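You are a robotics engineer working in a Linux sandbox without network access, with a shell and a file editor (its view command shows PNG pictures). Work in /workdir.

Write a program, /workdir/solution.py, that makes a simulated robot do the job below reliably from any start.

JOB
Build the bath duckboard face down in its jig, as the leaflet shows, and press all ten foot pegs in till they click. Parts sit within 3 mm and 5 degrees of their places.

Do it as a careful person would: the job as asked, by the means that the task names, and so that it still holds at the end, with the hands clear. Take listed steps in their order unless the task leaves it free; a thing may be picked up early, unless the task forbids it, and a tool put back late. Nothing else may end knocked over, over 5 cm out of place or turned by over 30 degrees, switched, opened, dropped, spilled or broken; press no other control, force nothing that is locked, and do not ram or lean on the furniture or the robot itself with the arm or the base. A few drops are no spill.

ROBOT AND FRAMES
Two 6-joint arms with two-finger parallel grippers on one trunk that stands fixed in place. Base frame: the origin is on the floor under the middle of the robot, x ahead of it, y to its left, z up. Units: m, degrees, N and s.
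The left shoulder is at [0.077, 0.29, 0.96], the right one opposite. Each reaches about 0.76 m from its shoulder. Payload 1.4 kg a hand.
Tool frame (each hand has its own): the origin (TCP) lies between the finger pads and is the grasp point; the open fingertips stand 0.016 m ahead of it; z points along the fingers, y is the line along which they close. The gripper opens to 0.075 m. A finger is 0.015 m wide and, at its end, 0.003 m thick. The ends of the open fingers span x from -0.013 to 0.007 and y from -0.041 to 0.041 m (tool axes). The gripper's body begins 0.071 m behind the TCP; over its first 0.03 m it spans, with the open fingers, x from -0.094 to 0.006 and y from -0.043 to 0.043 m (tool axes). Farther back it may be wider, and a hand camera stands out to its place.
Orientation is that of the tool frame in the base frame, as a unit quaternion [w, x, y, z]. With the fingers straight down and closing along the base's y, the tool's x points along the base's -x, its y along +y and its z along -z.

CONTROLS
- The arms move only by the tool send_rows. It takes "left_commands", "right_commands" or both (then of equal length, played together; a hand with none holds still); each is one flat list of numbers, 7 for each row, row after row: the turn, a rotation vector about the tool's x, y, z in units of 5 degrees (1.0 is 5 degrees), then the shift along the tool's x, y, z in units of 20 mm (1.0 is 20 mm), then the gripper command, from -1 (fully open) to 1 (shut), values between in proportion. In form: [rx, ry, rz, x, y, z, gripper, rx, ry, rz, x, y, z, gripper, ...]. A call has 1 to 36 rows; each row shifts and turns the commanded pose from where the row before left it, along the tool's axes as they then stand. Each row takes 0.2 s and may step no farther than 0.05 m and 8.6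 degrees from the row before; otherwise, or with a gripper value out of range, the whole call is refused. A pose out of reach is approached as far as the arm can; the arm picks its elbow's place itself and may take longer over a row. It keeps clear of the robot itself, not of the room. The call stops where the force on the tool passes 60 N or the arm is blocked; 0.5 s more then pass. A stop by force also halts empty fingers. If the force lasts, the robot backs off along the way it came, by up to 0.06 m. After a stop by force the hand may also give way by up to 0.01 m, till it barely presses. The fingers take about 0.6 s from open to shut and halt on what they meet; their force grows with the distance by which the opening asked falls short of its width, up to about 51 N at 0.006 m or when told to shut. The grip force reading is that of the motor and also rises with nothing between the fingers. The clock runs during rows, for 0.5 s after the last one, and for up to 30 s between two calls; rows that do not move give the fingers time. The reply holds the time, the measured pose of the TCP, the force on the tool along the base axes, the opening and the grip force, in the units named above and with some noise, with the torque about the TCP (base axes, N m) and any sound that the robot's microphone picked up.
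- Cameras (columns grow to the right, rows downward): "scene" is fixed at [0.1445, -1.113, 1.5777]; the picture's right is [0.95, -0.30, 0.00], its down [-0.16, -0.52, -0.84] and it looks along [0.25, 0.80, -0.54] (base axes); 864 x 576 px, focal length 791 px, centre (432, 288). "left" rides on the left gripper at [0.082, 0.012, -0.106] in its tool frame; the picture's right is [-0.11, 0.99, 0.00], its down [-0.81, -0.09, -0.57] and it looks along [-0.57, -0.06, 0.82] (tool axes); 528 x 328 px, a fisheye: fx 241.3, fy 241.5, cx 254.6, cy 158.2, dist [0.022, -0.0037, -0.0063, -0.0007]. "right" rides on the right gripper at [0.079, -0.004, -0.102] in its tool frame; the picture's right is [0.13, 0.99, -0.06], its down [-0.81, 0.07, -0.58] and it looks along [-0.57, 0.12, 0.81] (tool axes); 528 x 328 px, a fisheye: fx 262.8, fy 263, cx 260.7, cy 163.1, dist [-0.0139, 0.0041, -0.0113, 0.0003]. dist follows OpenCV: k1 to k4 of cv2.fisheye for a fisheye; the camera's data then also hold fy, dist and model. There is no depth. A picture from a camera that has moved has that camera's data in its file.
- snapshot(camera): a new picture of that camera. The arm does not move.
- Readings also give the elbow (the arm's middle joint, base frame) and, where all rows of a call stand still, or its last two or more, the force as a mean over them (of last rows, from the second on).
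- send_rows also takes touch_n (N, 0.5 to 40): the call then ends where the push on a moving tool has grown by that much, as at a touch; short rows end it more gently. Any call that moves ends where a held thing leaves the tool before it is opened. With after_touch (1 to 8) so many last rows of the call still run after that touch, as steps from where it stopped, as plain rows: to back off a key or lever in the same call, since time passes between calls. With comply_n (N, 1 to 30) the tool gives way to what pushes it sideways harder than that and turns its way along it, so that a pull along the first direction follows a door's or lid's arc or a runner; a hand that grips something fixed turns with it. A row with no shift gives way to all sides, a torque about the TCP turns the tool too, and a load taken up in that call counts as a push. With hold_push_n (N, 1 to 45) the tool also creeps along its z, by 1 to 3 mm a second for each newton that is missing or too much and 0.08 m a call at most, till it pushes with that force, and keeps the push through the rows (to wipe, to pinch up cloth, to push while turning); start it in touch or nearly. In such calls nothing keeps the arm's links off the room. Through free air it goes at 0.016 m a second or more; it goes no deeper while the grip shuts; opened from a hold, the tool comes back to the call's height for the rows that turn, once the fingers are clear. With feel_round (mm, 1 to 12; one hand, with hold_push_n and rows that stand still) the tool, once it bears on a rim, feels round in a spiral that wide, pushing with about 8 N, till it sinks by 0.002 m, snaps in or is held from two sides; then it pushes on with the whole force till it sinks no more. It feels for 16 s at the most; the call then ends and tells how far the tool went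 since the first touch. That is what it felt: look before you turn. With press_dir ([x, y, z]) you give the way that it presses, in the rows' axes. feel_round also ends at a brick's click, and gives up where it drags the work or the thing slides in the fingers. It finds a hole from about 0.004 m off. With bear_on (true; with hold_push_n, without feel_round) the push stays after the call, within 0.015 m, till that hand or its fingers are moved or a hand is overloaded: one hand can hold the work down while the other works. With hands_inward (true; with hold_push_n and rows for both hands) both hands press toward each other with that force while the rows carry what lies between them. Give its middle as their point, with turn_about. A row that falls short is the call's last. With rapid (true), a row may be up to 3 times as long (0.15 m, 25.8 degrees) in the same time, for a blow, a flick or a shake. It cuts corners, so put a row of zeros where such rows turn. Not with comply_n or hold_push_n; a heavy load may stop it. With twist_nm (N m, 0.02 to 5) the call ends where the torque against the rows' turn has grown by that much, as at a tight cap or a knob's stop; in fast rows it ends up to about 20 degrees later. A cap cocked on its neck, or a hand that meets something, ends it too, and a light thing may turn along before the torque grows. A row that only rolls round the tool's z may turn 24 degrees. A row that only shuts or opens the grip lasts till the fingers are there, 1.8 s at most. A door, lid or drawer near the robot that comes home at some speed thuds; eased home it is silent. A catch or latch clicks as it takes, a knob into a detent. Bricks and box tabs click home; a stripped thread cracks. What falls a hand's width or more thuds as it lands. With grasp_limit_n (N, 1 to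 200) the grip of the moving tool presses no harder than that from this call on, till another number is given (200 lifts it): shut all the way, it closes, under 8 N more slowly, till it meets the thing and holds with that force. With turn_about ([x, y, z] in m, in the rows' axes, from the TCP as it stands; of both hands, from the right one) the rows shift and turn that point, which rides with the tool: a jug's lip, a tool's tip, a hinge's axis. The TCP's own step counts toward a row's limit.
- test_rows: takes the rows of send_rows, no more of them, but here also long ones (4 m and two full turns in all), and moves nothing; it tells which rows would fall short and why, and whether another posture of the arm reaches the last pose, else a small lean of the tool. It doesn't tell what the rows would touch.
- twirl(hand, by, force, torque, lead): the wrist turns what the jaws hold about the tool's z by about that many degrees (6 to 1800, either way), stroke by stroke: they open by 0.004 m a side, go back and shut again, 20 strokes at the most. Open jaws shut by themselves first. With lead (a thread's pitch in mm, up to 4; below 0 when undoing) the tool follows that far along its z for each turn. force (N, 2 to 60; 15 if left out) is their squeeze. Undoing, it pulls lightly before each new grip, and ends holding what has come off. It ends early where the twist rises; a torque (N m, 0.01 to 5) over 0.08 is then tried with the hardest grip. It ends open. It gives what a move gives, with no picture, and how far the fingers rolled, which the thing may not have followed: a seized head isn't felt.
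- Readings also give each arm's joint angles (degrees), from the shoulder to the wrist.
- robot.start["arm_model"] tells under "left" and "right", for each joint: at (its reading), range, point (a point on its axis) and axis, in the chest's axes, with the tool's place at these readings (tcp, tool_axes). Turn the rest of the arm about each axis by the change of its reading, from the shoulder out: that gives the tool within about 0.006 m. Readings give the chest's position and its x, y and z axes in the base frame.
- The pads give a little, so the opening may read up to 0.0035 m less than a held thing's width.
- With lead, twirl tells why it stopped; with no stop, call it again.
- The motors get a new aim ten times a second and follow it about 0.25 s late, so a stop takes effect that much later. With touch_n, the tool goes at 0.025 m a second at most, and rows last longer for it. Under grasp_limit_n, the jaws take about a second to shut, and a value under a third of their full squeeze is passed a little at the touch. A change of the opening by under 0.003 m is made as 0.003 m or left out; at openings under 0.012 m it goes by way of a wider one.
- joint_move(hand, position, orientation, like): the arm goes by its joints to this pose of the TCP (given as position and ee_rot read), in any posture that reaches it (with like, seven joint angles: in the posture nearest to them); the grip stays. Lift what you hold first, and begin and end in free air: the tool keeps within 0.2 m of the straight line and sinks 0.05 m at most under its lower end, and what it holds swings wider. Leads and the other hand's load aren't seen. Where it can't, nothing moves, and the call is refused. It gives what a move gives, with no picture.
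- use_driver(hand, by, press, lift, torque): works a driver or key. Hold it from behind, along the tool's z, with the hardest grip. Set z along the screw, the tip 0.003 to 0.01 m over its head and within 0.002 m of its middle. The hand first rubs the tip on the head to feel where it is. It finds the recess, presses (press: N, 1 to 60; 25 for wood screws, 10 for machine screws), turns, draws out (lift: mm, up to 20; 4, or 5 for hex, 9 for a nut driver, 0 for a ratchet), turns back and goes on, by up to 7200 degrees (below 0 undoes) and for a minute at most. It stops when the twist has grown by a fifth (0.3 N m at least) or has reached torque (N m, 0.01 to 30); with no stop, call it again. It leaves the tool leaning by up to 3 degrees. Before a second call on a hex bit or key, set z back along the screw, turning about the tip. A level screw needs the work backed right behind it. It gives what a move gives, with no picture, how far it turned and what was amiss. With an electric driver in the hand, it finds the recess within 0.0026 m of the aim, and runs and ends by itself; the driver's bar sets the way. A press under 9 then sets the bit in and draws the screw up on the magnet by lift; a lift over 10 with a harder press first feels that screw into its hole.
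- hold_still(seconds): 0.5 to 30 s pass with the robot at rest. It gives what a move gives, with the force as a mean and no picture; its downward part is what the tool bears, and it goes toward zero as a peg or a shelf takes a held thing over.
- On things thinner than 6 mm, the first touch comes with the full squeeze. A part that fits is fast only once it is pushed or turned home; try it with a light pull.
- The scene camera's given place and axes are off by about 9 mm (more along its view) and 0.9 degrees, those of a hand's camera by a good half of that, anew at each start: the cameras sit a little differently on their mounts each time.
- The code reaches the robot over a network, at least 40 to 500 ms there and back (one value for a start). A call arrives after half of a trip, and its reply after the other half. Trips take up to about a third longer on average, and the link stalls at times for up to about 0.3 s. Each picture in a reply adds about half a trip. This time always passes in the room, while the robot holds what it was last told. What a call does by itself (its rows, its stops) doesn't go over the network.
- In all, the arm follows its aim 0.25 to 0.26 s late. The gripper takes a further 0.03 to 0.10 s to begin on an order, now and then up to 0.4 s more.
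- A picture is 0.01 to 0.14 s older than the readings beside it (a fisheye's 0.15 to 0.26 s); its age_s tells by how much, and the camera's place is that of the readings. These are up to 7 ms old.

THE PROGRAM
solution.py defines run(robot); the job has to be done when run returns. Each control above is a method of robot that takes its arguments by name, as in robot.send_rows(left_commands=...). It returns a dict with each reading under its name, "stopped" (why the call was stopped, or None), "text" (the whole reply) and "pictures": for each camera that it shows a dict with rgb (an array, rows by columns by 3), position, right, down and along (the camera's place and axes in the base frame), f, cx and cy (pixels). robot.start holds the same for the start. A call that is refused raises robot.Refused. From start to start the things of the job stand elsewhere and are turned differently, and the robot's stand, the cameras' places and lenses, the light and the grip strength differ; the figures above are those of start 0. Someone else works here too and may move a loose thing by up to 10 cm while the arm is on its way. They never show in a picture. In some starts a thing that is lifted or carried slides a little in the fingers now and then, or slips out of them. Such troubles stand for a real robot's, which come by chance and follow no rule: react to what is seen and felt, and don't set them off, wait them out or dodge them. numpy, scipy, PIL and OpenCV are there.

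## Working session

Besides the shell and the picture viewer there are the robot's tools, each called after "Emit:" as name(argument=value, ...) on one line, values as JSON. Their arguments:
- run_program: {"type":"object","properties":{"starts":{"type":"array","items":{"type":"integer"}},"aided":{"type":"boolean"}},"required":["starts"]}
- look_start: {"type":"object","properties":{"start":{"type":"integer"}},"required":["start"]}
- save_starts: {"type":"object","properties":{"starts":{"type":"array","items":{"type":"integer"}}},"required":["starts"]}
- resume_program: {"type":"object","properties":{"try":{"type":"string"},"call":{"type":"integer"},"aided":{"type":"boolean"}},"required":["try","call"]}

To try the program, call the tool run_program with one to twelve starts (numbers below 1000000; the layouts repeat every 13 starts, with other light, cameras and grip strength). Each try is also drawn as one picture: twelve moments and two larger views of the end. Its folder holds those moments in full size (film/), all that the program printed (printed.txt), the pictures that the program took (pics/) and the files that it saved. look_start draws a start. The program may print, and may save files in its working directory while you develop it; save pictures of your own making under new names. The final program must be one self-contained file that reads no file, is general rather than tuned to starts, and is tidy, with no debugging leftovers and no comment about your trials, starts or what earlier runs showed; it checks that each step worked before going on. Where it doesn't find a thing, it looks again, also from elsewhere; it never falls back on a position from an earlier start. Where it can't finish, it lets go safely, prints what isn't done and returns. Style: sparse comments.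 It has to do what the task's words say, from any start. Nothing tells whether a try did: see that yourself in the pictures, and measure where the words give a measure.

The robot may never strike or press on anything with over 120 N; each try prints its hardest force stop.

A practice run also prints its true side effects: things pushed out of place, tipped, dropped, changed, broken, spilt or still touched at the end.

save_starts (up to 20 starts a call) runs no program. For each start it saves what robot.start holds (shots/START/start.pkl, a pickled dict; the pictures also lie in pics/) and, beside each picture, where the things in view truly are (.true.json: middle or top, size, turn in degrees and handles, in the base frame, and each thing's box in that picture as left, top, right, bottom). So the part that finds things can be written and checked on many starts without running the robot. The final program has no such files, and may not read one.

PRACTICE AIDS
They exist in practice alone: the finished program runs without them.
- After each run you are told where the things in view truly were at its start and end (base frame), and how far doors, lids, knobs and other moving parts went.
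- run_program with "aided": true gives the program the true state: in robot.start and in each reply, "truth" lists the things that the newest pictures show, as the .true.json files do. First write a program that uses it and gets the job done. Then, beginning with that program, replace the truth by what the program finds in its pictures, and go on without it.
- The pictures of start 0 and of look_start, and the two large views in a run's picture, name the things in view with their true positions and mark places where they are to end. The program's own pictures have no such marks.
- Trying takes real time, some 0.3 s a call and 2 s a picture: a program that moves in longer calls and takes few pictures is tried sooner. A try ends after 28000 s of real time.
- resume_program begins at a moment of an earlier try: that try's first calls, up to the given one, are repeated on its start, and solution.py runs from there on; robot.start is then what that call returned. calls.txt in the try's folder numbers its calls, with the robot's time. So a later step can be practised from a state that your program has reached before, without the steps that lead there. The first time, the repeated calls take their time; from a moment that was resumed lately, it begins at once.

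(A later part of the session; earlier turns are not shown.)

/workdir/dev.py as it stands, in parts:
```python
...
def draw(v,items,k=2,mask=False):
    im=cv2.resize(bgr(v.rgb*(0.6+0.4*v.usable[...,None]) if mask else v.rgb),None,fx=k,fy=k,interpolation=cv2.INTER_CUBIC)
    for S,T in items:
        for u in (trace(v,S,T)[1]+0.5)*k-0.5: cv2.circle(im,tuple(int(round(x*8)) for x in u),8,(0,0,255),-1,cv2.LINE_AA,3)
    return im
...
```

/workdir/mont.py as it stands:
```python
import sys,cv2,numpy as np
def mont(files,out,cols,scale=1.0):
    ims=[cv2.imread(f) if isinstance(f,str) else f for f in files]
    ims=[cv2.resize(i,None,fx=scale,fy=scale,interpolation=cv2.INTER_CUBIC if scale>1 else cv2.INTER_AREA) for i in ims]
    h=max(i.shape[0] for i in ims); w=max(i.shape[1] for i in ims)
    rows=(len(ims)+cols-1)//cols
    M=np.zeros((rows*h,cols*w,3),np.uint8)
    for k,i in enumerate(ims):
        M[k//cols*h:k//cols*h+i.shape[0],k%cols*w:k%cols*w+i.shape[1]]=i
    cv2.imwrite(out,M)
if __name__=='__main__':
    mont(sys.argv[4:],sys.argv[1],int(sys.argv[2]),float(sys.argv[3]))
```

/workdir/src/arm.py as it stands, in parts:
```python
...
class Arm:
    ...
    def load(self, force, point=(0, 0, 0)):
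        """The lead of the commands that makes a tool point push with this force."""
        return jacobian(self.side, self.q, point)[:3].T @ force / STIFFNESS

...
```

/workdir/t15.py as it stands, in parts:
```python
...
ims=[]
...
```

```bash
cd /workdir && cat src/arm.py src/plan.py src/world.py
```

```text
OPEN = 0.075
STIFFNESS = np.array([80, 80, 80, 20, 20, 20])
DITHER = np.array([0.52, 0.85, -0.72, 0.6, -0.55, 0.4]) * DEG
FRICTION = np.array([0.25, 1.0, 0.45, 0.35, 0.5, 0.3]) * DEG
FADE = np.linspace(2.5, 0.9, 10)


class Failure(Exception):
    """A step did not work out."""


class Arm:
    """Moves one arm by true poses. A fading dither frees its joints from their friction."""

    def __init__(self, robot, side, belief):
        self.robot, self.side, self.belief = robot, side, belief
        self.q, self.bias, self.way = np.zeros(6), np.zeros(6), np.zeros(6)
        self.read(robot.start)
        self.aim = forward(side, self.q)
        self.opening, self.goal = OPEN, self.q
        self.held, self.hold = None, None

    @property
    def T(self):
        return self.belief.hand(self.side, self.q, self.way)

    def motors(self, T):
        return self.belief.motors(self.side, T)

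    def read(self, reply):
        angles = np.delete(reply[self.side + "_joint angles"], 2) - [0, 0, 0, 0, 90, 0]
        q = angles * DEG * ([-1, 1, 1, 1, 1, -1] if self.side == "left" else [1, 1, 1, 1, -1, 1])
        T, turn = forward(self.side, q), Rotation.from_quat(np.roll(reply[self.side + "_ee_rot"], -1))
        error = np.r_[reply[self.side + "_position"] - T[:3, 3], rotvec(turn.as_matrix() @ T[:3, :3].T), np.zeros(6)]
        weight = np.repeat([8, 1, 1.3], [3, 3, 6])
        q += np.linalg.lstsq(np.r_[jacobian(self.side, q), np.eye(6)] * weight[:, None], error * weight, rcond=None)[0]
        self.belief.moved(self.side, np.abs(q - self.q).max())
        self.q, self.width, self.reply = q, reply[self.side + "_grip_width"], reply

    def send(self, commands, **options):
        """Plays joint commands as rows; returns all that the replies said."""
        rows, said = [], ""
        for q in commands:
            goal = forward(self.side, np.clip(q, LOWEST - 2 * DEG, HIGHEST + 2 * DEG))
            step = six(inv(self.aim) @ goal)
            for left in range(int(max(norm(step[:3]) / (8.4 * DEG), norm(step[3:]) / 0.048)) + 1, 0, -1):
                step = six(inv(self.aim) @ goal) / left
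                self.aim = self.aim @ nudge(step)
                rows.append([*step[:3] / (5 * DEG), *step[3:] / 0.02, 1 - 2 * self.opening / OPEN])
        for first in range(0, len(rows), 36):
            self.read(self.robot.send_rows(**{self.side + "_commands": np.ravel(rows[first:first + 36]).tolist()}, **options))
            said += self.reply["text"]
            if self.reply["stopped"]:
                note("STOP", self.reply["stopped"])
                self.aim, self.goal = forward(self.side, self.q), self.q
                raise Failure(self.reply["stopped"])
        return said

    def follow(self, path, shake=0.0, fade=True, load=0.0):
        """Runs along motor angles, with a dither on the way and one that fades at the end."""
        sizes = np.r_[np.full(len(path), shake), FADE if fade else [], 0]
        path = np.r_[path, [path[-1]] * (len(sizes) - len(path))]
        self.goal = path[-1]
        said = self.send(path - self.bias + load + np.outer(sizes * (-1) ** np.arange(len(sizes))[::-1], DITHER))
        self.way = np.tanh((self.goal + load - self.q) / (0.3 * DEG)) * (not fade)
        return said

    def line(self, poses, pace):
        start, path = self.belief.hand(self.side, self.goal), []
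        for T in poses:
            step = six(inv(start) @ T)
            count = int(max(norm(step[3:]), 0.15 * norm(step[:3])) / pace) + 1
            path += [start @ nudge(step * k / count) for k in range(1, count + 1)]
            start = T
        return self.motors(np.array(path))

    def glide(self, *poses, pace=0.004, fade=True, push=0.0):
        """Goes through poses in straight lines, bearing down by push newtons."""
        return self.follow(self.line(poses, pace), 1.9, fade, self.load(-push * UP))

    def slide(self, T, pace=0.003):
        """Goes straight without a dither, the commands ahead by the joints' friction."""
        path = self.line([T], pace)
        self.way, self.goal = np.tanh((path[-1] - self.goal) / (0.15 * DEG)), path[-1]
        self.send(path - self.bias + FRICTION * self.way)

    def learn(self, gain):
        """In free air, takes note of how far the joints hang off their commands."""
        self.bias += gain * np.clip(self.q - self.goal, -DEG, DEG)

    def settle(self, T):
        self.glide(T, pace=0.006)
        self.learn(0.3)

    def rise(self, height, pace=0.006):
        self.goal = self.q
        self.glide(self.T, shift(height * UP) @ self.T, pace=pace, fade=False)

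    def load(self, force, point=(0, 0, 0)):
        """The lead of the commands that makes a tool point push with this force."""
        return jacobian(self.side, self.q, point)[:3].T @ force / STIFFNESS

    def grip(self, opening, limit=200):
        self.opening = opening
        return self.send([inverse(self.side, self.aim)] * (2 if opening else 5), grasp_limit_n=limit)


PADS = np.array([0.001, 0, 0.011])


class Thing:
    def __init__(self, kind, shape, T):
        self.kind, self.shape, self.T, self.failures = kind, shape, T, 0

    @property
    def place(self):
        return self.T[:3, 3]

    def lumps(self):
        """Short convex pieces that together cover it."""
        pieces = []
        for box in self.shape.boxes:
            count = int(box[3] / 0.012) + 1
            pieces += [apply(self.T, box[:3] + box[3:] * ([2 * k + 1 - count, 0, 0] + CORNERS) / [count, 1, 1])
                       for k in range(count)]
        return pieces


def solid(size, T):
    shape = Shape()
    shape.box([0, 0, 0], size, ANY, 1.0)
    return Thing("furniture", shape.done(), T)


def hand_balls(width):
    """Points (tool frame) with radii that outline the hand, its camera and its wrist."""
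    balls = []
    for z in (16, 12, 7, 2, -4, -11, -20, -30, -41, -52):
        back, thick = np.interp(-z, [-16, 11, 52], [-6, -30, -68]), np.interp(-z, [-16, 11, 52], [3, 7.7, 24.5])
        for x, y in itertools.product(np.linspace(7, back, 3 if z > 5 else 5), (0, thick)):
            balls += [[x, side * (500 * width + y), z, 0 if z > 0 else 2] for side in (-1, 1)]
    balls += [[x, y, -73, 7] for x in (-92, -45, 4) for y in np.linspace(-45, 45, 7)]
    balls += [[79, y, -120, 22] for y in (-6, 14)] + [[40, 0, -135, 12], [-44, 0, -120, 45], [-44, 0, -190, 50]]
    return np.array(balls) / 1000


def clearance(poses, balls, things, floor):
    """Least distance of the balls from the things and the floor, for each pose."""
    points = apply(poses, balls[:, :3])
    gaps = np.minimum(points[..., 2] - floor, 0.1)
    for thing in things:
        local = apply(inv(thing.T), points)
        near = (np.abs(local) < (np.abs(thing.shape.boxes[:, :3]) + thing.shape.boxes[:, 3:]).max(0) + 0.07).all(-1)
        gaps[near] = np.minimum(gaps[near], thing.shape.distance(local[near]))
    return (gaps - balls[:, 3]).min(-1)


def strain(arm, poses, lift=0.04):
    """A cost that grows near the joints' limits, at these poses and just above them."""
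    room = np.inf
    for q in (arm.motors(poses), arm.motors(shift(lift * UP) @ poses)):
        room = np.minimum(room, np.minimum(q - LOWEST, HIGHEST - q))
    cost = (np.maximum(1 - room / (np.array([10, 10, 22, 10, 15, 15]) * DEG), 0) ** 2).sum(-1)
    return np.where(room.min(-1) > 1.5 * DEG, 2 * cost, np.inf)


def crowding(gap, wanted=0.003):
    return np.where(gap > -0.0015, 3 * np.maximum(1 - gap / wanted, 0) ** 2, np.inf)


def cheapest(costs, extra):
    """Index and cost of the best choice; the dear extra cost is worked out only as far as needed."""
    order = np.argsort(costs)[:np.isfinite(costs).sum()]
    best, least = None, np.inf
    for first in range(0, min(len(order), 3000), 100):
        some = order[first:first + 100]
        if costs[some[0]] >= least:
            break
        total = costs[some] + extra(some)
        if total.min() < least:
            best, least = some[total.argmin()], total.min()
    return best, least


def choices(*axes):
    return [axis.ravel() for axis in np.meshgrid(*axes, indexing="ij")]


def tips_at(R, middle, lowest, width):
    """Tool poses with the pads' ends over a point and the lowest fingertip corner at a height."""
    corners = np.array([[x, side * width / 2, 0.016] for x in (-0.005, 0.007) for side in (-1, 1)])
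    T = pose(R, middle - R @ PADS)
    T[..., 2, 3] = lowest - (R[..., 2, :] @ corners.T).min(-1)
    return T


class Bench:
    """The two arms, what they know of the things on the table, and how they get about and look."""

    def __init__(self, robot):
        self.robot = robot
        self.belief = Belief(View(robot.start["pictures"]["scene"]).T)
        self.arms = [Arm(robot, side, self.belief) for side in BASES]
        for arm in self.arms:
            self.belief.mounts[arm.side] = inv(arm.aim) @ View(robot.start["pictures"][arm.side]).T
        self.things = [solid([0.34, 0.86, 0.12], shift([0, 0, 0.81]))]
        self.jig = self.block = None

    @property
    def scale(self):
        return self.belief.scale

    @property
    def level(self):
        return self.belief.level

    def all_of(self, *kinds):
        return [thing for thing in self.things if thing.kind in kinds]

    def gap(self, poses, width, skip=(), floor=None):
        things = [thing for thing in self.things if thing not in skip]
        return clearance(poses, hand_balls(width), things, self.level if floor is None else floor)

    def swing(self, arm, q, fade=False):
        """Goes to motor angles along an arch that clears the things."""
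        balls = hand_balls(arm.width)
        if arm.held:
            load = np.concatenate(Thing("load", arm.held.shape, arm.hold).lumps())
            balls = np.r_[balls, np.c_[load, np.zeros(len(load))]]
        things = [thing for thing in self.things if thing is not arm.held]
        best = None
        for arch, fold in ((0, 0), (4, 0), (8, 0), (14, 0), (14, 12), (22, 22), (35, 35), (25, 0)):
            detour = np.array([0, -arch, fold, 0, 0, 0]) * DEG
            count = int(norm((np.abs(q - arm.goal) + 2 * np.abs(detour)) * [2, 2, 1.5, 1, 1, 1]) / (7 * DEG)) + 3
            t = (1 - np.cos(np.linspace(0, np.pi, min(count, 33))))[:, None] / 2
            path = arm.goal + t * (q - arm.goal) + detour * np.abs(np.sin(np.pi * t)) ** 0.7
            gaps = clearance(np.array([self.belief.hand(arm.side, step) for step in path]), balls, things, self.level)
            short = (np.minimum(0.035, np.minimum(gaps[0] + 0.04 * t, gaps[-1] + 0.04 * (1 - t)))[:, 0] - gaps).max()
            if best is None or short < best[0]:
                best = short, path
            if short < 0.004:
                break
        arm.follow(best[1][1:], fade=fade)

    def rest(self, arm, turn=60):
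        return np.array([turn if arm.side == "left" else -turn, 0, 95, 80, 0, 0]) * DEG

    def park(self, arm, turn=60):
        if np.abs(arm.goal - self.rest(arm, turn)).max() > 3 * DEG:
            self.swing(arm, self.rest(arm, turn))

    def travel(self, arm, T):
        for other in self.arms:
            if other is not arm:
                self.park(other)
        self.swing(arm, arm.motors(T), fade=True)
        arm.learn(0.55)

    def arm_lumps(self, side, q):
        T, ball = self.belief.hand(side, q), unit(np.r_[CORNERS, np.eye(3), -np.eye(3)])
        chain = [BASES[side] - 0.08 * UP, *joints_at(side, q), apply(T, [-0.04, 0, -0.07])]
        lumps = [np.r_[a + 0.055 * ball, b + 0.055 * ball] for a, b in zip(chain, chain[1:])]
        return lumps + [np.r_[chain[-1] + 0.07 * ball, apply(T, hand_balls(OPEN)[:, :3]), apply(T, [0.08, 0, -0.12] + 0.03 * ball)]]

    def picture(self, name):
        return View(self.robot.snapshot(camera=name)["pictures"][name])

    def locate(self, view, arm=None, state=None, width=None, count=600):
        """Masks the robot in a view, and corrects the camera's pose by the jig where that shows."""
        name = arm.side if arm else "scene"
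        state = state or (arm and (arm.q, arm.way))
        view.T = self.belief.camera(name, state)
        lumps = [lump for other in self.arms if other is not arm for lump in self.arm_lumps(other.side, other.q)]
        if arm:
            lumps += [apply(self.belief.hand(name, *state), lump) for lump in hand_lumps(width or arm.width)]
            if arm.held:
                arm.held.T = arm.T @ arm.hold
        view = view.without(lumps)
        view.on_jig = None
        if self.jig:
            H, doubt = self.belief.expect(name, state)
            found = search(view, self.jig.shape, self.jig.T, doubt, self.all_of("slat", "batten", "peg"), count)
            view.on_jig = found.support > 0.6 and found.count > 35
            note("  jig", name, found.support, found.count, found.step * U6, (found.step @ inv(doubt) @ found.step))
            if view.on_jig:
                self.belief.update(H, doubt, found)
                self.follow_jig()
                view.T = self.belief.camera(name, state)
        keep(self, view)
        return view

    def follow_jig(self):
        before = self.jig.T
        riders = [thing for thing in self.all_of("slat", "batten", "peg") if self.in_jig(thing)]
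        self.jig.T, self.jig.shape = self.belief.jig(), jig_shape(self.scale)
        for thing in riders:
            thing.T = self.jig.T @ inv(before) @ thing.T

    def in_jig(self, thing):
        return (np.abs(apply(inv(self.jig.T), thing.place)) < [0.12, 0.11, 0.07]).all()

    def look(self, arm):
        return self.locate(self.picture(arm.side), arm)

    def viewpoint(self, arm, point, distance, yaw=None):
        """A tool pose from which the hand's camera looks down on a point, clear of the fingers."""
        turn, tilt, lean = choices(np.arange(-180, 180, 10) * DEG, np.arange(-30, 41, 5) * DEG, np.arange(-30, 31, 10) * DEG)
        R, ray = tool_axes(turn, tilt, lean), about(1, -20 * DEG) @ UP
        for reach in distance + np.arange(0, 0.25, 0.03):
            poses = pose(R, point - R @ (self.belief.mounts[arm.side][:3, 3] + reach * ray))
            costs = 3 * np.arccos(np.clip(-(R @ ray)[:, 2], -1, 1)) ** 2 + 0.5 * np.abs(lean) + 0.3 * strain(arm, poses, 0)
            costs += 0.1 * np.abs(arm.motors(poses) - arm.q).max(1) if yaw is None else 0.6 * np.abs(wrap(turn - yaw))
            best, _ = cheapest(costs, lambda some: np.where(self.gap(poses[some], OPEN, floor=self.level + 0.04) > 0.02, 0, np.inf))
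            if best is not None:
                return poses[best]
        raise Failure("no place to look from")

    def look_at(self, arm, point, distance=0.24, yaw=None):
        self.travel(arm, self.viewpoint(arm, point, distance, yaw))
        return self.look(arm)

    def refit(self, view, thing, spread, least=0.6):
        others = [other for other in self.all_of("jig", "block", "slat", "batten", "peg") if other is not thing]
        found = search(view, thing.shape, thing.T, spread, others, 300)
        note("  refit", thing.kind, found.support, found.count, found.step * U6)
        if found.support > least and found.count > 15:
            thing.T = found.T
        return thing.T is found.T

    def see_held(self, arm, spread):
        view = self.look(arm)
        arm.held.T = arm.T @ arm.hold
        if not self.refit(view, arm.held, spread, 0.7) and not self.refit(view, arm.held, [4, 10, 2, 6, 2, 4]):
            raise Failure("it is not in the hand as it should be")
        arm.hold = inv(arm.T) @ arm.held.T
        return view

    def hover(self, arm, thing, grasp, spread):
        """Stops above a thing and makes sure of its place; grasp gives the tool's pose for it."""
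        self.travel(arm, shift(0.033 * UP) @ grasp())
        for _ in range(3):
            if not self.refit(self.look(arm), thing, spread):
                raise Failure("it is not where it was")
            if norm((grasp() - arm.T)[:2, 3]) < 0.004 and norm(six(inv(arm.T) @ grasp())[:3]) < 3 * DEG:
                return
            arm.settle(shift(0.025 * UP) @ grasp())

    def let_go(self, arm, room=0.007):
        arm.held = None
        arm.grip(min(arm.width + room, OPEN))
        arm.rise(max(0.01, self.level + 0.08 - arm.T[2, 3]))

    def overviews(self):
        """Scene pictures, with the arms turned out of the way first one way and then others."""
        probe = View(self.robot.start["pictures"]["scene"])
        area = probe.project(np.mgrid[0.28:0.7:0.03, -0.5:0.65:0.03, self.level:self.level + 0.01].reshape(3, -1).T)
        turns, weight = (60, 40, 80, 100, 20, 0), np.ones(len(area))
        hidden = [np.array([sample(probe.without(self.arm_lumps(arm.side, self.rest(arm, turn))).usable, area) < 0.5
                            for turn in turns]) for arm in self.arms]
        for _ in range(2):
            picks = [(masks @ weight + 2 * np.arange(len(turns))).argmin() for masks in hidden]
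            for arm, pick in zip(self.arms, picks):
                self.park(arm, turns[pick])
            weight += 20 * (hidden[0][picks[0]] | hidden[1][picks[1]])
            yield self.locate(self.picture("scene"))

    def views(self):
        """Ever more pictures of the whole table: the scene camera's, then the hands'."""
        yield from self.overviews()
        for x, y in itertools.product((0.52, 0.36), (0.1, 0.3, 0.5, -0.1, -0.3, -0.45)):
            with contextlib.suppress(Failure):
                yield self.look_at(self.arms[y < 0], np.array([x, y, self.level]), 0.33)

    def seek_jig(self):
        for view in self.views():
            found = find_jig(view, self.level, self.scale)
            if found.support > 0.65 and found.count > 120:
                if not self.jig:
                    self.jig = Thing("jig", None, found.T)
                    self.things.append(self.jig)
                self.belief.put_jig(pose(found.T[:3, :3], view.on_level(found.T[:3, 3], self.level + PLATE)))
                self.follow_jig()
                self.locate(self.picture("scene"))
                return
        raise Failure("the jig was not found")

    def calibrate(self, arm):
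        """Finds where the hand's camera sits by the fingers, and the arm's errors by the jig."""
        outward = np.arctan2(*(self.jig.place - BASES[arm.side])[1::-1])
        shots = []
        for opening, distance, turn in ((0.075, 0.30, 0), (0.048, 0.25, -70), (0.021, 0.22, 0), (0.036, 0.25, 70)):
            arm.opening = opening
            self.travel(arm, self.viewpoint(arm, self.jig.place, distance, outward + turn * DEG))
            shots.append((self.picture(arm.side), (arm.q, arm.way), arm.width))
        for view, _, _ in shots:
            view.T = self.belief.mounts[arm.side]
        doubt = covariance([0.4, 0.4, 0.4, 5, 4, 5])
        guesses = [search(view, finger_shape(width), np.eye(4), doubt, count=3000).T for view, _, width in shots]
        T = max(guesses, key=lambda guess: sum(fit(view, finger_shape(width), guess, doubt / 100, reaches=(2,)).count
                                               for view, _, width in shots))
        fits = [fit(view, finger_shape(width), np.eye(4), doubt, reaches=(3, 2, 2), step=six(T)) for view, _, width in shots]
        step = np.linalg.solve(inv(doubt) + sum(found.information for found in fits),
                               sum((found.information + inv(doubt)) @ found.step for found in fits))
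        note("mount", arm.side, step * U6, [found.support for found in fits])
        self.belief.mounts[arm.side] = inv(nudge(step)) @ self.belief.mounts[arm.side]
        if sum(self.locate(view, arm, state, width, 6000).on_jig for view, state, width in shots) < 2:
            raise Failure("the jig was not seen from the hand")
```

```bash
cd /workdir && cat src/job.py src/pegs.py src/x8.py src/debug.py
```

```text
Carry = collections.namedtuple("Carry", "cost grasp rest arm bar")
LEAD = np.array([0.03, 0.03, 0.03, 0.005, 0.005, 0.005])


def cost_of(plan):
    return plan[0]


class Builder(Bench):
    """Lays the slats and battens."""

    def bar_shape(self, kind):
        return drilled_shape(self.scale, *((SLAT, SLAT_HOLES) if kind == "slat" else (BATTEN, BATTEN_HOLES)))

    def seats(self, kind):
        s = self.scale
        if kind == "slat":
            return [self.jig.T @ shift(s * np.array([0, k * PITCH, SLAT[2]])) for k in range(-2, 3)]
        top = SLAT[2] + BATTEN[2] - NOTCH
        return [self.jig.T @ pose(about(2, np.pi / 2), s * np.array([k * SPAN, 0, top])) for k in (-1, 1)]

    def seated(self, kind):
        """The bar that lies in each seat, or None."""
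        def sits(bar, seat):
            T = inv(seat) @ bar.T
            return norm(T[:2, 3]) < 0.003 and T[2, 3] + 0.1 * abs(T[2, 0]) < 0.0026 and abs(T[1, 0]) < 0.03
        return [next((bar for bar in self.all_of(kind) if sits(bar, seat)), None) for seat in self.seats(kind)]

    def loose(self, kind):
        return [bar for bar in self.all_of(kind) if bar not in self.seated(kind)]

    def note_bars(self, view):
        for kind, span in (("batten", 4 * PITCH), ("slat", 2 * SPAN)):
            shape = self.bar_shape(kind)
            for height in (0.013,) if view.dist is None else (0.013, 0.035):
                for found in find_bars(view, shape, span * self.scale, self.level + height):
                    bar = Thing(kind, shape, found.T)
                    if view.dist is None and self.in_jig(bar):
                        bar.T[:3, 3] = view.on_level(bar.place, self.seats(kind)[0][2, 3] + 0.006)
                    known = any(norm((other.place - bar.place)[:2]) < 0.05 and abs((inv(other.T) @ bar.T)[1, 3]) < 0.016
                                and abs(other.T[:3, 0] @ bar.T[:3, 0]) > 0.98 for other in self.all_of("slat", "batten"))
                    if found.support > 0.75 and not known and bar.place[0] < 0.72:
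                        note("found", kind, bar.place * 1000, yaw_of(bar.T) / DEG, found.support)
                        self.things.append(bar)

    def note_block(self, view):
        found = find_block(view.without(self.jig.lumps()), self.level, self.scale)
        note("block", found.support, found.count, found.T[:3, 3] * 1000, yaw_of(found.T) / DEG)
        if found.support > 0.7 and found.count > 32:
            T = pose(about(2, wrap(yaw_of(found.T), np.pi)), view.on_level(found.T[:3, 3], self.level + BLOCK[2] * self.scale))
            self.block = Thing("block", drilled_shape(self.scale, BLOCK, []), T)
            self.things.append(self.block)

    def survey(self, kind):
        """Finds the loose bars anew, till one of this kind is among them."""
        stale = self.loose("slat") + self.loose("batten")
        self.things = [thing for thing in self.things if thing not in stale]
        for number, view in enumerate(self.views()):
            if not self.block:
                self.note_block(view)
            self.note_bars(view)
            if len(self.all_of(kind)) >= len(self.seats(kind)) or (number and self.loose(kind)):
                return
        raise Failure(f"no {kind} was found")

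    def plan_carry(self, arm, bar, start, seat, rolls):
        """The best way from a pose to a seat: its cost, the tool in the bar's frame and the bar in the seat's."""
        _, half, height = bar.shape.boxes[0, 3:] * [1, 1, 2]
        flip, tilt, along, end, roll = choices([0, np.pi], np.arange(-25, 46, 5) * DEG, np.arange(-0.08, 0.081, 0.01),
                                               [0, np.pi], np.array(rolls) * DEG)
        grasps = tips_at(tool_axes(flip, tilt), np.outer(along, [1, 0, 0]), -0.011, 0)
        rests = pose(about(0, roll) @ about(2, end), np.c_[0 * roll, -0.7 * height * np.sin(roll),
                                                           half * np.abs(np.sin(roll)) + height * (np.cos(roll) - 1)])
        takes, puts = start @ grasps, seat @ rests @ grasps
        costs = strain(arm, takes) + strain(arm, puts) + (along / 0.04) ** 2 + (tilt / (30 * DEG)) ** 2 + np.abs(roll) / (4 * DEG)
        best, cost = cheapest(costs, lambda some: crowding(self.gap(takes[some], 2 * half + 0.006, [bar], self.level - MAT - 0.002))
                              + crowding(self.gap(puts[some], 2 * half + 0.003, [bar], self.level - MAT - 0.002)))
        return (np.inf, None, None) if best is None else (cost, grasps[best], rests[best])

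    def best_carry(self, bar, start, seat, rolls=range(-24, 25, 4)):
        return min((Carry(*self.plan_carry(arm, bar, start, seat, rolls), arm, bar) for arm in self.arms), key=cost_of)

    def lay_bys(self, bar):
        """Free places on the table between the arms."""
        poses = [pose(about(2, yaw * DEG), [x, y, self.level - MAT + 2 * bar.shape.boxes[0, 5]])
                 for x, y, yaw in itertools.product((0.33, 0.28), (0.0, 0.1, -0.1), (90, 70, 110))]
        balls = np.c_[np.linspace(-0.12, 0.12, 13), np.zeros((13, 2)), np.full(13, 0.035)]
        return [T for T in poses if clearance(T, balls, [thing for thing in self.things if thing is not bar], 0) > 0][:3]

    def take_bar(self, arm, bar, grasp):
        width = 2 * bar.shape.boxes[0, 4]
        arm.opening = max(np.arange(0.018, 0.005, -0.002) + width,
                          key=lambda opening: min(self.gap(bar.T @ grasp, opening, [bar], 0), (opening - width) / 2))
        self.hover(arm, bar, lambda: bar.T @ grasp, [3, 1.5, 2, 5, 5, 4])
        arm.glide(shift(0.016 * UP) @ bar.T @ grasp, bar.T @ grasp)
        note("at grasp", six(inv(bar.T @ grasp) @ arm.T) * U6, "open", arm.opening * 1000)
        arm.grip(0)
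        note("closed", arm.width * 1000, width * 1000)
        if not -0.005 < arm.width - width < 0.003:
            raise Failure("the fingers did not close on it")
        arm.held, arm.hold = bar, inv(arm.T) @ bar.T
        arm.rise(0.035)

    def set_down(self, arm, T):
        self.travel(arm, shift(0.035 * UP) @ T @ inv(arm.hold))
        arm.glide(shift(-0.002 * UP) @ T @ inv(arm.hold))
        arm.held.T = T
        self.let_go(arm, 0.012)

    def seat_bar(self, arm, bar, index, rest):
        def goal(height):
            return shift(height * UP) @ self.seats(bar.kind)[index] @ rest

        def miss():
            self.belief.loosen_jig(0.0003)
            self.see_held(arm, [0.3, 1, 0.3, 1, 0.5, 1])
            note("miss", six(inv(goal(0)) @ bar.T) * U6)
            return six(inv(goal(0)) @ bar.T)

        self.travel(arm, goal(0.03) @ inv(arm.hold))
        self.see_held(arm, [1.5, 3, 1.5, 2, 2, 2])
        for _ in range(3):
            for _ in range(3):
                arm.settle(goal(0.011) @ inv(arm.hold))
                error = miss()
                if norm((bar.T - goal(0))[:2, 3]) + 0.1 * abs(error[2]) < 0.002:
                    break
            lead = np.zeros(6)
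            for number in range(5):
                arm.glide(goal(-0.005) @ nudge(lead) @ inv(arm.hold), pace=0.002, push=1.0 * (number > 0))
                error = miss()
                if (bar.T - goal(0))[2, 3] + 0.1 * abs(error[1]) < 0.002:
                    break
                lead = np.clip(0.6 * lead - 1.3 * error * [0, 0, 1, 1, 1, 0], -LEAD, LEAD)
            else:
                continue
            break
        self.let_go(arm)
        self.refit(self.look(arm), bar, [4, 1, 1, 2, 2, 2])
        note("LEFT", six(inv(self.seats(bar.kind)[index]) @ bar.T @ pose(about(2, yaw_of(rest)), np.zeros(3))) * U6)

    def recover(self, arm):
        """Puts down what the hand still holds, and draws the hand back."""
        with contextlib.suppress(Failure):
            if arm.held and arm.width > 0.003:
                low = np.concatenate(Thing("load", arm.held.shape, arm.T @ arm.hold).lumps())[:, 2].min()
                arm.goal = arm.q
                arm.glide(shift(min(self.level - low, 0) * UP) @ arm.T, fade=False)
        with contextlib.suppress(Failure):
            self.let_go(arm, 0.012)

    def next_carry(self, kind):
        """The carry to do next, and its seat's number or else the pose of a lay-by."""
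        seats, bars = self.seats(kind), self.loose(kind)
        empty = [k for k, bar in enumerate(self.seated(kind)) if not bar]
        index = max(empty, key=lambda k: seats[k][0, 3])
        astray = [bar for bar in bars if self.in_jig(bar)]
        if astray:
            bars = [max(astray, key=lambda bar: bar.place[2])]
            index = min(empty, key=lambda k: norm(seats[k][:3, 3] - bars[0].place))
        options = [(self.best_carry(bar, bar.T, seats[index]), 0, index) for bar in bars]
        if min(carry.cost for carry, _, _ in options) > 4:
            options += [(self.best_carry(bar, bar.T, T, [0]), 3 + self.best_carry(bar, T, seats[index]).cost, T)
                        for bar in bars for T in self.lay_bys(bar)]
        carry, onward, goal = min(options, key=lambda option: option[0].cost + option[1])
        note("plan", kind, index, carry.arm.side, carry.cost, onward, *([] if carry.grasp is None else ["tilt", -np.arcsin(carry.grasp[2, 0]) / DEG, "along", carry.grasp[0, 3], "roll", np.arccos(carry.rest[2, 2]) / DEG]))
        if not np.isfinite(carry.cost + onward):
            raise Failure(f"no {kind} is within reach")
        return carry, goal

    def lay_all(self, kind):
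        for _ in range(10 + 3 * len(self.seats(kind))):
            if all(self.seated(kind)):
                return
            if not self.loose(kind):
                self.survey(kind)
            (_, grasp, rest, arm, bar), goal = self.next_carry(kind)
            try:
                self.take_bar(arm, bar, grasp)
                if isinstance(goal, int):
                    self.seat_bar(arm, bar, goal, rest)
                else:
                    self.set_down(arm, goal @ rest)
            except Failure as trouble:
                note("FAILED", trouble, arm.width * 1000)
                self.recover(arm)
                self.survey(kind)
        raise Failure(f"not every {kind} is seated")


TILTS = np.arange(-30, 51, 5) * DEG


class Pegger(Builder):
    """Brings the pegs to their holes and presses them home."""

    def sockets(self):
        return [(bar, hole * self.scale) for bar in self.seated("batten") for hole in BATTEN_HOLES]

    def note_pegs(self, view):
        shape = PegShape(self.scale)
        for found in find_pegs(view.without(self.jig.lumps()), shape, self.level, self.block.T):
            peg = Thing("peg", shape, found.T)
            if all(norm((peg.place - other.place)[:2]) > 0.012 for other in self.all_of("peg")):
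                note("found peg", peg.place * 1000, peg.T[:3, 2], found.support, found.count)
                self.things.append(peg)

    def upright_grasps(self, arm, top, skip=()):
        """For each tilt, the cost and the axes of the best hand that holds an upright peg with its top here."""
        tilt, yaw = choices(TILTS, np.arange(-180, 180, 10) * DEG)
        poses = tips_at(tool_axes(yaw, tilt), top, top[2] - 0.0075, 0)
        q = arm.motors(poses)
        costs = strain(arm, poses) + 0.1 * q[:, 4] ** 2 + 0.05 * q[:, 5] ** 2
        able = np.isfinite(costs)
        costs[able] += crowding(self.gap(poses[able], 0.03, skip), 0.002)
        best = costs.reshape(len(TILTS), -1).argmin(1) + np.arange(len(TILTS)) * 36
        return costs[best], poses[best, :3, :3]

    def grasped(self, arm, peg):
        local = inv(arm.T) @ peg.T
        angle = np.arctan2(local[0, 2], local[2, 2])
        arm.held, arm.hold = peg, pose(about(1, angle), local[:3, 3] * [1, 0, 1])

    def take_upright(self, arm, peg, R):
        def grasp(height=0.0):
            return tips_at(R, apply(peg.T, [0, 0, -0.004]), peg.place[2] - 0.0075 + height, 0)
        arm.opening = 0.033
        self.hover(arm, peg, grasp, [2, 2, 0.1, 4, 4, 1])
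        arm.glide(grasp(0.014), grasp())
        self.refit(self.look(arm), peg, [1, 1, 0.1, 1, 1, 0.5])
        note("at grasp", six(inv(grasp(0)) @ arm.T) * U6)
        arm.grip(0)
        note("closed", arm.width * 1000)
        self.grasped(arm, peg)
        arm.rise(0.045, 0.004)

    def insert(self, arm, owner, hole, R):
        peg, length = arm.held, PEG_L * self.scale

        def over(height):
            return pose(R, apply(owner.T, hole) + height * UP - R @ apply(arm.hold, -length * UP))

        def miss():
            return apply(peg.T, -length * UP) - apply(owner.T, hole)

        def look(spread):
            view = self.see_held(arm, spread)
            self.refit(view, owner, [0.3, 0.2, 0.3, 1, 1, 0.3])

        self.travel(arm, over(0.025))
        look([1.5, 3, 0.1, 1, 0.7, 1])
        for _ in range(3):
            arm.settle(over(0.004))
            look([0.3, 0.5, 0.1, 0.3, 0.3, 0.3])
            note("hover", miss() * 1000, peg.T[:2, 2] / DEG)
            if norm(miss()[:2]) < 0.001:
                break
        arm.glide(over(-0.016), pace=0.002)
        look([1, 2, 0.1, 0.5, 0.5, 0.5])
        note("down", miss() * 1000, peg.T[:2, 2] / DEG)
        for force in (5, 10, 20, 30, 40):
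            arm.send([arm.goal + arm.load(-force * k * UP, PADS) for k in (0.7, 0.85, 1, 1, 1)])
            look([1, 2, 0.1, 0.5, 0.5, 1])
            note("push", force, miss() * 1000, peg.T[:2, 2] / DEG, arm.reply[arm.side + "_force"])
        arm.send([arm.goal + arm.load(-force * k * UP, PADS) for k in (0.7, 0.4, 0.2, 0.05, 0.05)])
        arm.grip(0.03)
        arm.held = None
        arm.rise(0.04)
def run(robot):
    job = restore(robot, '/workdir/runs/014_start6/batten.pkl')
    arm = job.arms[1]
    arm.rise = lambda h, pace=0: arm.slide(shift(h * UP) @ arm.T, 0.005)
    job.note_pegs(job.look_at(arm, apply(job.block.T, [-0.03, 0, 0]), 0.26))
    for n, k in enumerate(np.argsort([norm(apply(o.T, h) - BASES['right']) for o, h in job.sockets()])[[0, 3]]):
        owner, hole = job.sockets()[k]
        peg = max([p for p in job.all_of("peg") if p.T[2, 2] > .9 and not job.in_jig(p)], key=lambda p: p.place[0])
        c1, R1 = job.upright_grasps(arm, peg.place, [peg]); c2, R2 = job.upright_grasps(arm, apply(owner.T, hole + HEAD_H * UP))
        best = (c1 + c2 + ((TILTS - n * .75) / .3) ** 2).argmin(); note('tilt', TILTS[best] / DEG, c1[best], c2[best])
        job.take_upright(arm, peg, R1[best]); R = R2[best]
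        length = PEG_L * job.scale
        ax = about(2, yaw_of(R) + np.pi)
        def over(height, off=(0, 0)):
            return pose(R, apply(owner.T, hole) + ax @ [*off, 0] * .001 + height * UP - R @ apply(arm.hold, -length * UP))
        def miss():
            return (apply(arm.T @ arm.hold, -length * UP) - apply(owner.T, hole)) @ ax * 1000
        def look(spread):
            view = job.look(arm)
            peg.T = arm.T @ arm.hold
            if spread and job.refit(view, peg, spread): arm.hold = inv(arm.T) @ peg.T
            job.refit(view, owner, [0.3, 0.2, 0.3, 1, 1, 0.3])
        def shot():
            v = job.picture('right'); v.T = job.belief.camera('right', (arm.q, arm.way)); keep(job, v)
        def press(q, forces):
            for force in forces:
                arm.send([q + arm.load(-force * k * UP, PADS) for k in (0.85, 1, 1)])
                note("push", force, miss(), arm.reply[arm.side + "_force"], arm.width * 1000, str([k for k in arm.reply if 'right' not in k and 'left' not in k][6:])); shot()
            arm.send([q + arm.load(-force * k * UP, PADS) for k in (0.6, 0.3, 0.1, 0.02)])
        job.travel(arm, over(0.025))
        look([1.5, 3, 0.1, 1, 0.7, 1])
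        for _ in range(4):
            arm.settle(over(.007)); a = miss(); look([0.3, 0.5, 0.1, 0.3, 0.3, 0.3])
            arm.slide(over(-.011)); note('trial', a, miss())
            if miss()[2] < -4: break
        shot()
        if n == 0:
            arm.slide(over(-.024)); note('deep', miss()); shot()
            press(arm.q - arm.bias, (5, 10, 15, 22, 30))
            note('relaxed', miss())
        arm.grip(0.03); arm.held = None; shot()
        arm.rise(0.03); shot()
        if n == 1:
            arm.opening = 0
            top = apply(owner.T, hole + .014 * UP)
            arm.settle(tips_at(R, top, top[2] + .008, 0)); shot()
            arm.slide(tips_at(R, top, top[2] - .006, 0)); shot()
            press(arm.q - arm.bias, (10, 20, 30))
            arm.rise(0.03); shot()


import pickle, time, traceback, os
U6 = np.array([1 / DEG] * 3 + [1e3] * 3)
KEPT, CALLS, PENDING = [], [0], []
def fmt(x):
    if isinstance(x, (float, np.floating)): return f'{x:.2f}'
    if isinstance(x, (np.ndarray, list, tuple)) and np.asarray(x).dtype.kind in 'fib': return '[' + ' '.join(f'{v:.1f}' if abs(v) >= 1 else f'{v:.2f}' for v in np.ravel(x)) + ']'
    return str(x)
NOTES = open('notes.txt', 'w') if 'runs' in os.getcwd() or not os.path.exists('dev.py') else None
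def note(*a):
    print(f'c{CALLS[0]} p{len(KEPT) + len(PENDING) - 1}', *map(fmt, a), file=NOTES, flush=True)
def flush():
    for bench, view in PENDING:
        v = copy.copy(view); v.rgb = np.uint8(v.rgb + .5); v.usable = np.packbits(v.usable > .5)
        KEPT.append((v, [(t.kind, t.T.copy()) for t in bench.things if t.kind != 'furniture'], bench.scale, bench.level, {a.side: (a.T, a.width) for a in bench.arms}))
    PENDING.clear()
def keep(bench, view):
    flush(); PENDING.append((bench, view))
class Spy:
    def __init__(s, robot): s.r = robot; s.start = robot.start; s.Refused = robot.Refused
    def __getattr__(s, name):
        def call(**kw):
            flush(); CALLS[0] += 1
            reply = getattr(s.r, name)(**kw)
            for line in reply.get('text', '').split('\n'):
                if name != 'snapshot' and not line.startswith(('clock', 'left', 'right', 'chest')): note('SAID', line)
            return reply
        return call
def checkpoint(bench, name):
    robot = bench.robot; bench.robot = None
    for a in bench.arms: a.robot = None
    pickle.dump(flat(bench), open(f'{name}.pkl', 'wb')); note('CHECKPOINT', name)
    bench.robot = robot
    for a in bench.arms: a.robot = robot
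def flat(x, seen=None):
    seen = {} if seen is None else seen
    if id(x) in seen: return seen[id(x)]
    if type(x).__name__ in globals() and hasattr(x, '__dict__'):
        d = seen[id(x)] = {'__class__': type(x).__name__}; d.update({k: flat(v, seen) for k, v in vars(x).items()}); return d
    if isinstance(x, dict): return {k: flat(v, seen) for k, v in x.items()}
    if isinstance(x, (list, tuple)): return [flat(v, seen) for v in x]
    return x
def unflat(x, seen=None):
    seen = {} if seen is None else seen
    if id(x) in seen: return seen[id(x)]
    if isinstance(x, dict) and '__class__' in x:
        o = seen[id(x)] = object.__new__(globals()[x['__class__']]); vars(o).update({k: unflat(v, seen) for k, v in x.items() if k != '__class__'}); return o
    if isinstance(x, dict): return {k: unflat(v, seen) for k, v in x.items()}
    if isinstance(x, list): return [unflat(v, seen) for v in x]
    return x
def restore(robot, path):
    bench = unflat(pickle.load(open(path, 'rb'))); bench.robot = robot
    for a in bench.arms: a.robot = robot
    return bench
def run(robot, inner=globals().get('run')):
    t0 = time.time(); c0 = time.process_time()
    try: inner(Spy(robot))
    except Exception: note(traceback.format_exc()); print(traceback.format_exc()[-500:])
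    finally:
        flush(); pickle.dump(flat(KEPT), open('kept.pkl', 'wb')); note('real', time.time() - t0, 'cpu', time.process_time() - c0)
```

```bash
cd /workdir && cat dev.py t12.py sim.py show.py n.sh && ls && ls runs | tail -60 | tr '\n' ' '
```

```text
import pickle,json,glob,sys,os
for f in [f for f in 'kin cam shapes fit find belief arm plan world job pegs debug'.split() if os.path.exists(f'/workdir/src/{f}.py')]:
    exec(open(f'/workdir/src/{f}.py').read())
from mont import mont
np.set_printoptions(precision=4,suppress=True,linewidth=170)
def truth(s):
    th={}
    for c in ['scene','left','right']:
        for t in json.load(open(f'/workdir/shots/{s}/pics/000_{c}.true.json'))['things']: th[(t['name'],tuple(t['centre']))]=t
    return list(th.values())
def start(s): return pickle.load(open(f'/workdir/shots/{s}/start.pkl','rb'))
def bgr(a): return np.ascontiguousarray(np.clip(a,0,255).astype(np.uint8)[...,::-1])
def tool0(st,side):
    m=st['arm_model'][side]
    return pose(Rotation.from_matrix(np.array(m['tool_axes']).T).as_matrix(), np.array(m['tcp']) + [0, 0, 0.96])
def survey(s):
    d=pickle.load(open(f'/workdir/runs/007_start{s}/log.pkl','rb'))
    return d['start'],[e for e in d['log'] if e['kind']=='pic']

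def qread(r,side):
    a=np.array(r[side+'_joint angles'])[[0,1,3,4,5,6]]; a[4]-=90
    q=a*DEG*([-1,1,1,1,1,-1] if side=='left' else [1,1,1,1,-1,1])
    T=forward(side,q);J=jacobian(side,q); w=r[side+'_ee_rot']
    e=np.r_[(r[side+'_position']-T[:3,3])/1e-4,rotvec(Rotation.from_quat(w[1:]+w[:1]).as_matrix()@T[:3,:3].T)/8e-4,np.zeros(6)]
    return q+np.linalg.lstsq(np.r_[J[:3]/1e-4,J[3:]/8e-4,np.eye(6)/6e-4],e,rcond=None)[0]
def draw(v,items,k=2,mask=False):
    im=cv2.resize(bgr(v.rgb*(0.6+0.4*v.usable[...,None]) if mask else v.rgb),None,fx=k,fy=k,interpolation=cv2.INTER_CUBIC)
    for S,T in items:
        for u in (trace(v,S,T)[1]+0.5)*k-0.5: cv2.circle(im,tuple(int(round(x*8)) for x in u),8,(0,0,255),-1,cv2.LINE_AA,3)
    return im
def jig_truth(th):
    j=[t for t in th if 'jig' in t['name']][0]; s=(j['size'][0]+j['size'][1])/0.51
    return pose(rot([0,0,j['yaw']*DEG]),j['centre'][:2]+[j['foot_top_z'][0]+0.010*s]),s
U6=np.array([1/DEG]*3+[1e3]*3)
def shape_of(kind,s):
    return {'jig':lambda:jig_shape(s),'slat':lambda:drilled_shape(s,SLAT,SLAT_HOLES),'batten':lambda:drilled_shape(s,BATTEN,BATTEN_HOLES),'block':lambda:drilled_shape(s,BLOCK,[]),'peg':lambda:PegShape(s)}[kind]()
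def rundir(r): return sorted(glob.glob(f'/workdir/runs/*_start{r}'))[-1] if '_' not in str(r) else f'/workdir/runs/{r}'
def kept(r):
    K=unflat(pickle.load(open(rundir(r)+'/kept.pkl','rb')))
    class L:
        def __len__(s): return len(K)
        def __getitem__(s,i):
            v=copy.copy(K[i][0]); v.usable=np.float32(np.unpackbits(v.usable)).reshape(v.rgb.shape[:2]); v.rgb=np.float32(v.rgb); return [v]+K[i][1:]
    return L()
from dev import *
import dev,time
cal=pickle.load(open('cal.pkl','rb'));ims=[];O=[]
for s,(B,views) in cal.items():
    for v,*_ in views: v.faintest= 1 + 2 * np.percentile(np.abs(v.rgb[:, 1:] - v.rgb[:, :-1]).mean(2), 50)
    sc=B.scale-.005; b=find_block(views[11][0],B.level,B.scale); S=PegShape(sc); BS=drilled_shape(B.scale,BLOCK,[]); line=[]
    for k in (11,12,13,14,0):
        v=views[k][0]; f=search(v,BS,b.T,[.7,.7,3,5,5,5]); t0=time.time(); blk=Thing('block',BS,pose(about(2,yaw_of(f.T)),v.on_level(f.T[:3,3],B.level+.025*sc)))
        P=find_pegs(v,S,B.level,blk,[blk])
        line.append(f'| {len(P)}')
        im=np.pad(draw(v,[],1.5),((50,50),(50,50),(0,0)))
        for p in P:
            if p[0]<.9 or p[1].T[2,2]<-.7:
                c=np.int32(p[2].mean(0)*1.5)+50; a=im[c[1]-45:c[1]+45,c[0]-45:c[0]+45].copy()
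                for u in np.int32(trace(v,S,p[1].T,[blk])[1][::2]*1.5+.75)+50-c+45: a[u[1]%90,u[0]%90]=(0,0,255)
                cv2.putText(a,f'{p[0]*100:.0f}'+'ULD'[int(round(1-p[1].T[2,2]))]+f' {s}/{k} {p[1].count}',(1,10),0,.35,(255,255,0),1);cv2.putText(a,'%.1f %.1f %.1f'%p[3][0],(1,87),0,.35,(255,255,0),1); ims.append((p[0],a))
    print(s,*line,round(time.time()-t0,1))
mont([a for _,a in sorted(ims,key=lambda e:-e[0])],'v/a.png',17,1.25)
# offline stand-in built from the true places, for checking the planners
from dev import *
def bench(s):
    class R: start=start(s)
    j=Pegger(R); th=truth(s); Tj,sc=jig_truth(th); j.belief.x[:2]=sc,Tj[2,3]-.01*sc; j.belief.put_jig(Tj)
    j.jig=Thing('jig',jig_shape(sc),j.belief.jig()); j.things.append(j.jig)
    for t in th:
        k=t['name'].split()[-1]
        if k in('slat','batten'): j.things.append(Thing(k,j.bar_shape(k),pose(about(2,(t['yaw']+90*(k=='batten'))*DEG),t['centre'][:2]+[t['foot_top_z'][1]])))
    for a in j.arms: a.q=a.goal=j.rest(a)
    return j
if __name__=='__main__':
  import dev,time
  for s in range(13):
    j=bench(s); out=[]; dev.note=lambda *a:out.append(a); t0=time.time()
    for kind in('slat','batten'):
        try:
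          while not all(j.seated(kind)):
            c,g=j.next_carry(kind); c.bar.T=j.seats(kind)[g] if isinstance(g,int) else g
        except Failure as e: print(e)
    print(s,' | '.join(f"{a[3][0]} {a[4]:.1f}{'R' if a[5] else ''} "+' '.join(f'{x*k:.0f}' for x,k in zip(a[7::2],(1,100,1))) for a in out),round(time.time()-t0))
# show.py START|RUNDIR cols zoom [c(rop)|r(aw)|-] pic numbers...
from dev import *
K=kept(sys.argv[1]); z=float(sys.argv[3]); o=sys.argv[4]; ims=[]
for a in sys.argv[5:]:
  for i in (range(int(a.split(':')[0]),min(len(K),int(a.split(':')[1])+1)) if ':' in a else [int(a)]):
    v,th,s=K[i][:3]; im=draw(v,[] if 'r' in o else [(shape_of(k,s),T) for k,T in th],z)
    if v.dist is None: im=cv2.resize(im,None,fx=.57,fy=.57,interpolation=cv2.INTER_AREA)
    if 'c' in o: im=im[int(80*z):int(240*z),int(165*z):int(355*z)]
    im=im.copy(); cv2.putText(im,str(i),(4,20),0,.7,(0,255,0),2); ims.append(im)
mont(ims,'v/a.png',int(sys.argv[2]))
#!/bin/bash
# n.sh START : notes of the latest run of that start
cat $(ls -d /workdir/runs/*_start$1 /workdir/runs/*_start$1_* 2>/dev/null | sort | tail -1)/notes.txt
build.sh
cal.pkl
crop.py
dev.py
fingerfit.py
handeye.pkl
jigfit.py
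mont.py
n.sh
obs5.pkl
pics
runs
shots
show.py
sim.py
solution.py
src
start0
t1.py
t10.py
t11.py
t12.py
t13.py
t14.py
t15.py
t2.py
t3.py
t4.py
t5.py
t6.py
t7.py
t8.py
t9.py
v
002_start5 003_start5 004_start1 006_start5 007_start0 007_start1 007_start10 007_start11 007_start12 007_start2 007_start3 007_start4 007_start6 007_start7 007_start8 007_start9 008_start5 009_start5 010_start3 010_start7 011_start6 012_start6 013_start3 013_start6 013_start7 013_start9 014_start0 014_start12 014_start3 014_start6 015_start6 016_start0 016_start6 017_start3 017_start6 018_start0 018_start3 018_start6 019_start6 
```

View /workdir/start0/pics/000_scene.png

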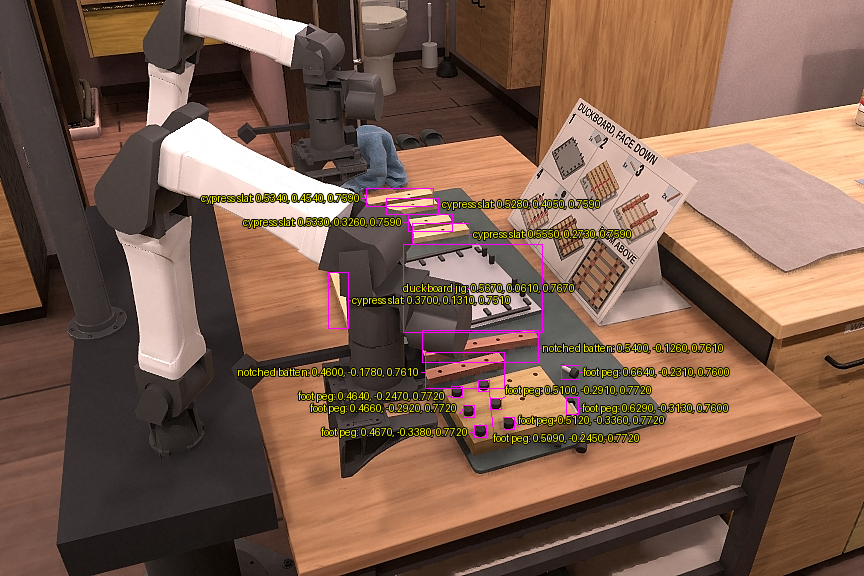

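```bash
cd /workdir && cat > t16.py <<'E'
from dev import *
cal=pickle.load(open('cal.pkl','rb'));ims=[]
for s,(B,views) in cal.items():
    v=views[12][0]; im=draw(v,[],1); im=im.copy(); cv2.putText(im,str(s),(4,20),0,.7,(0,255,0),2); ims.append(im)
mont(ims,'v/a.png',3)
E
python t16.py; cat t15.py | head -40
```

```text
from dev import *
ims=[]
for s in range(13):
    st=start(s); v=View(st['pictures']['scene']); th=truth(s); T,sc=jig_truth(th)
    p,rgb,sh=from_above(v,T[2,3]-.01,.0025); ims.append(bgr(rgb[::-1,::-1][20:,60:])); cv2.putText(ims[-1],str(s),(4,20),0,.7,(0,255,0),2)
    for x in (.2,.3,.4): cv2.circle(ims[-1],(int(.8/.0025)-60,int((.85-x)/.0025)-20),2,(0,0,255),-1)
mont(ims,'v/a.png',4)
```

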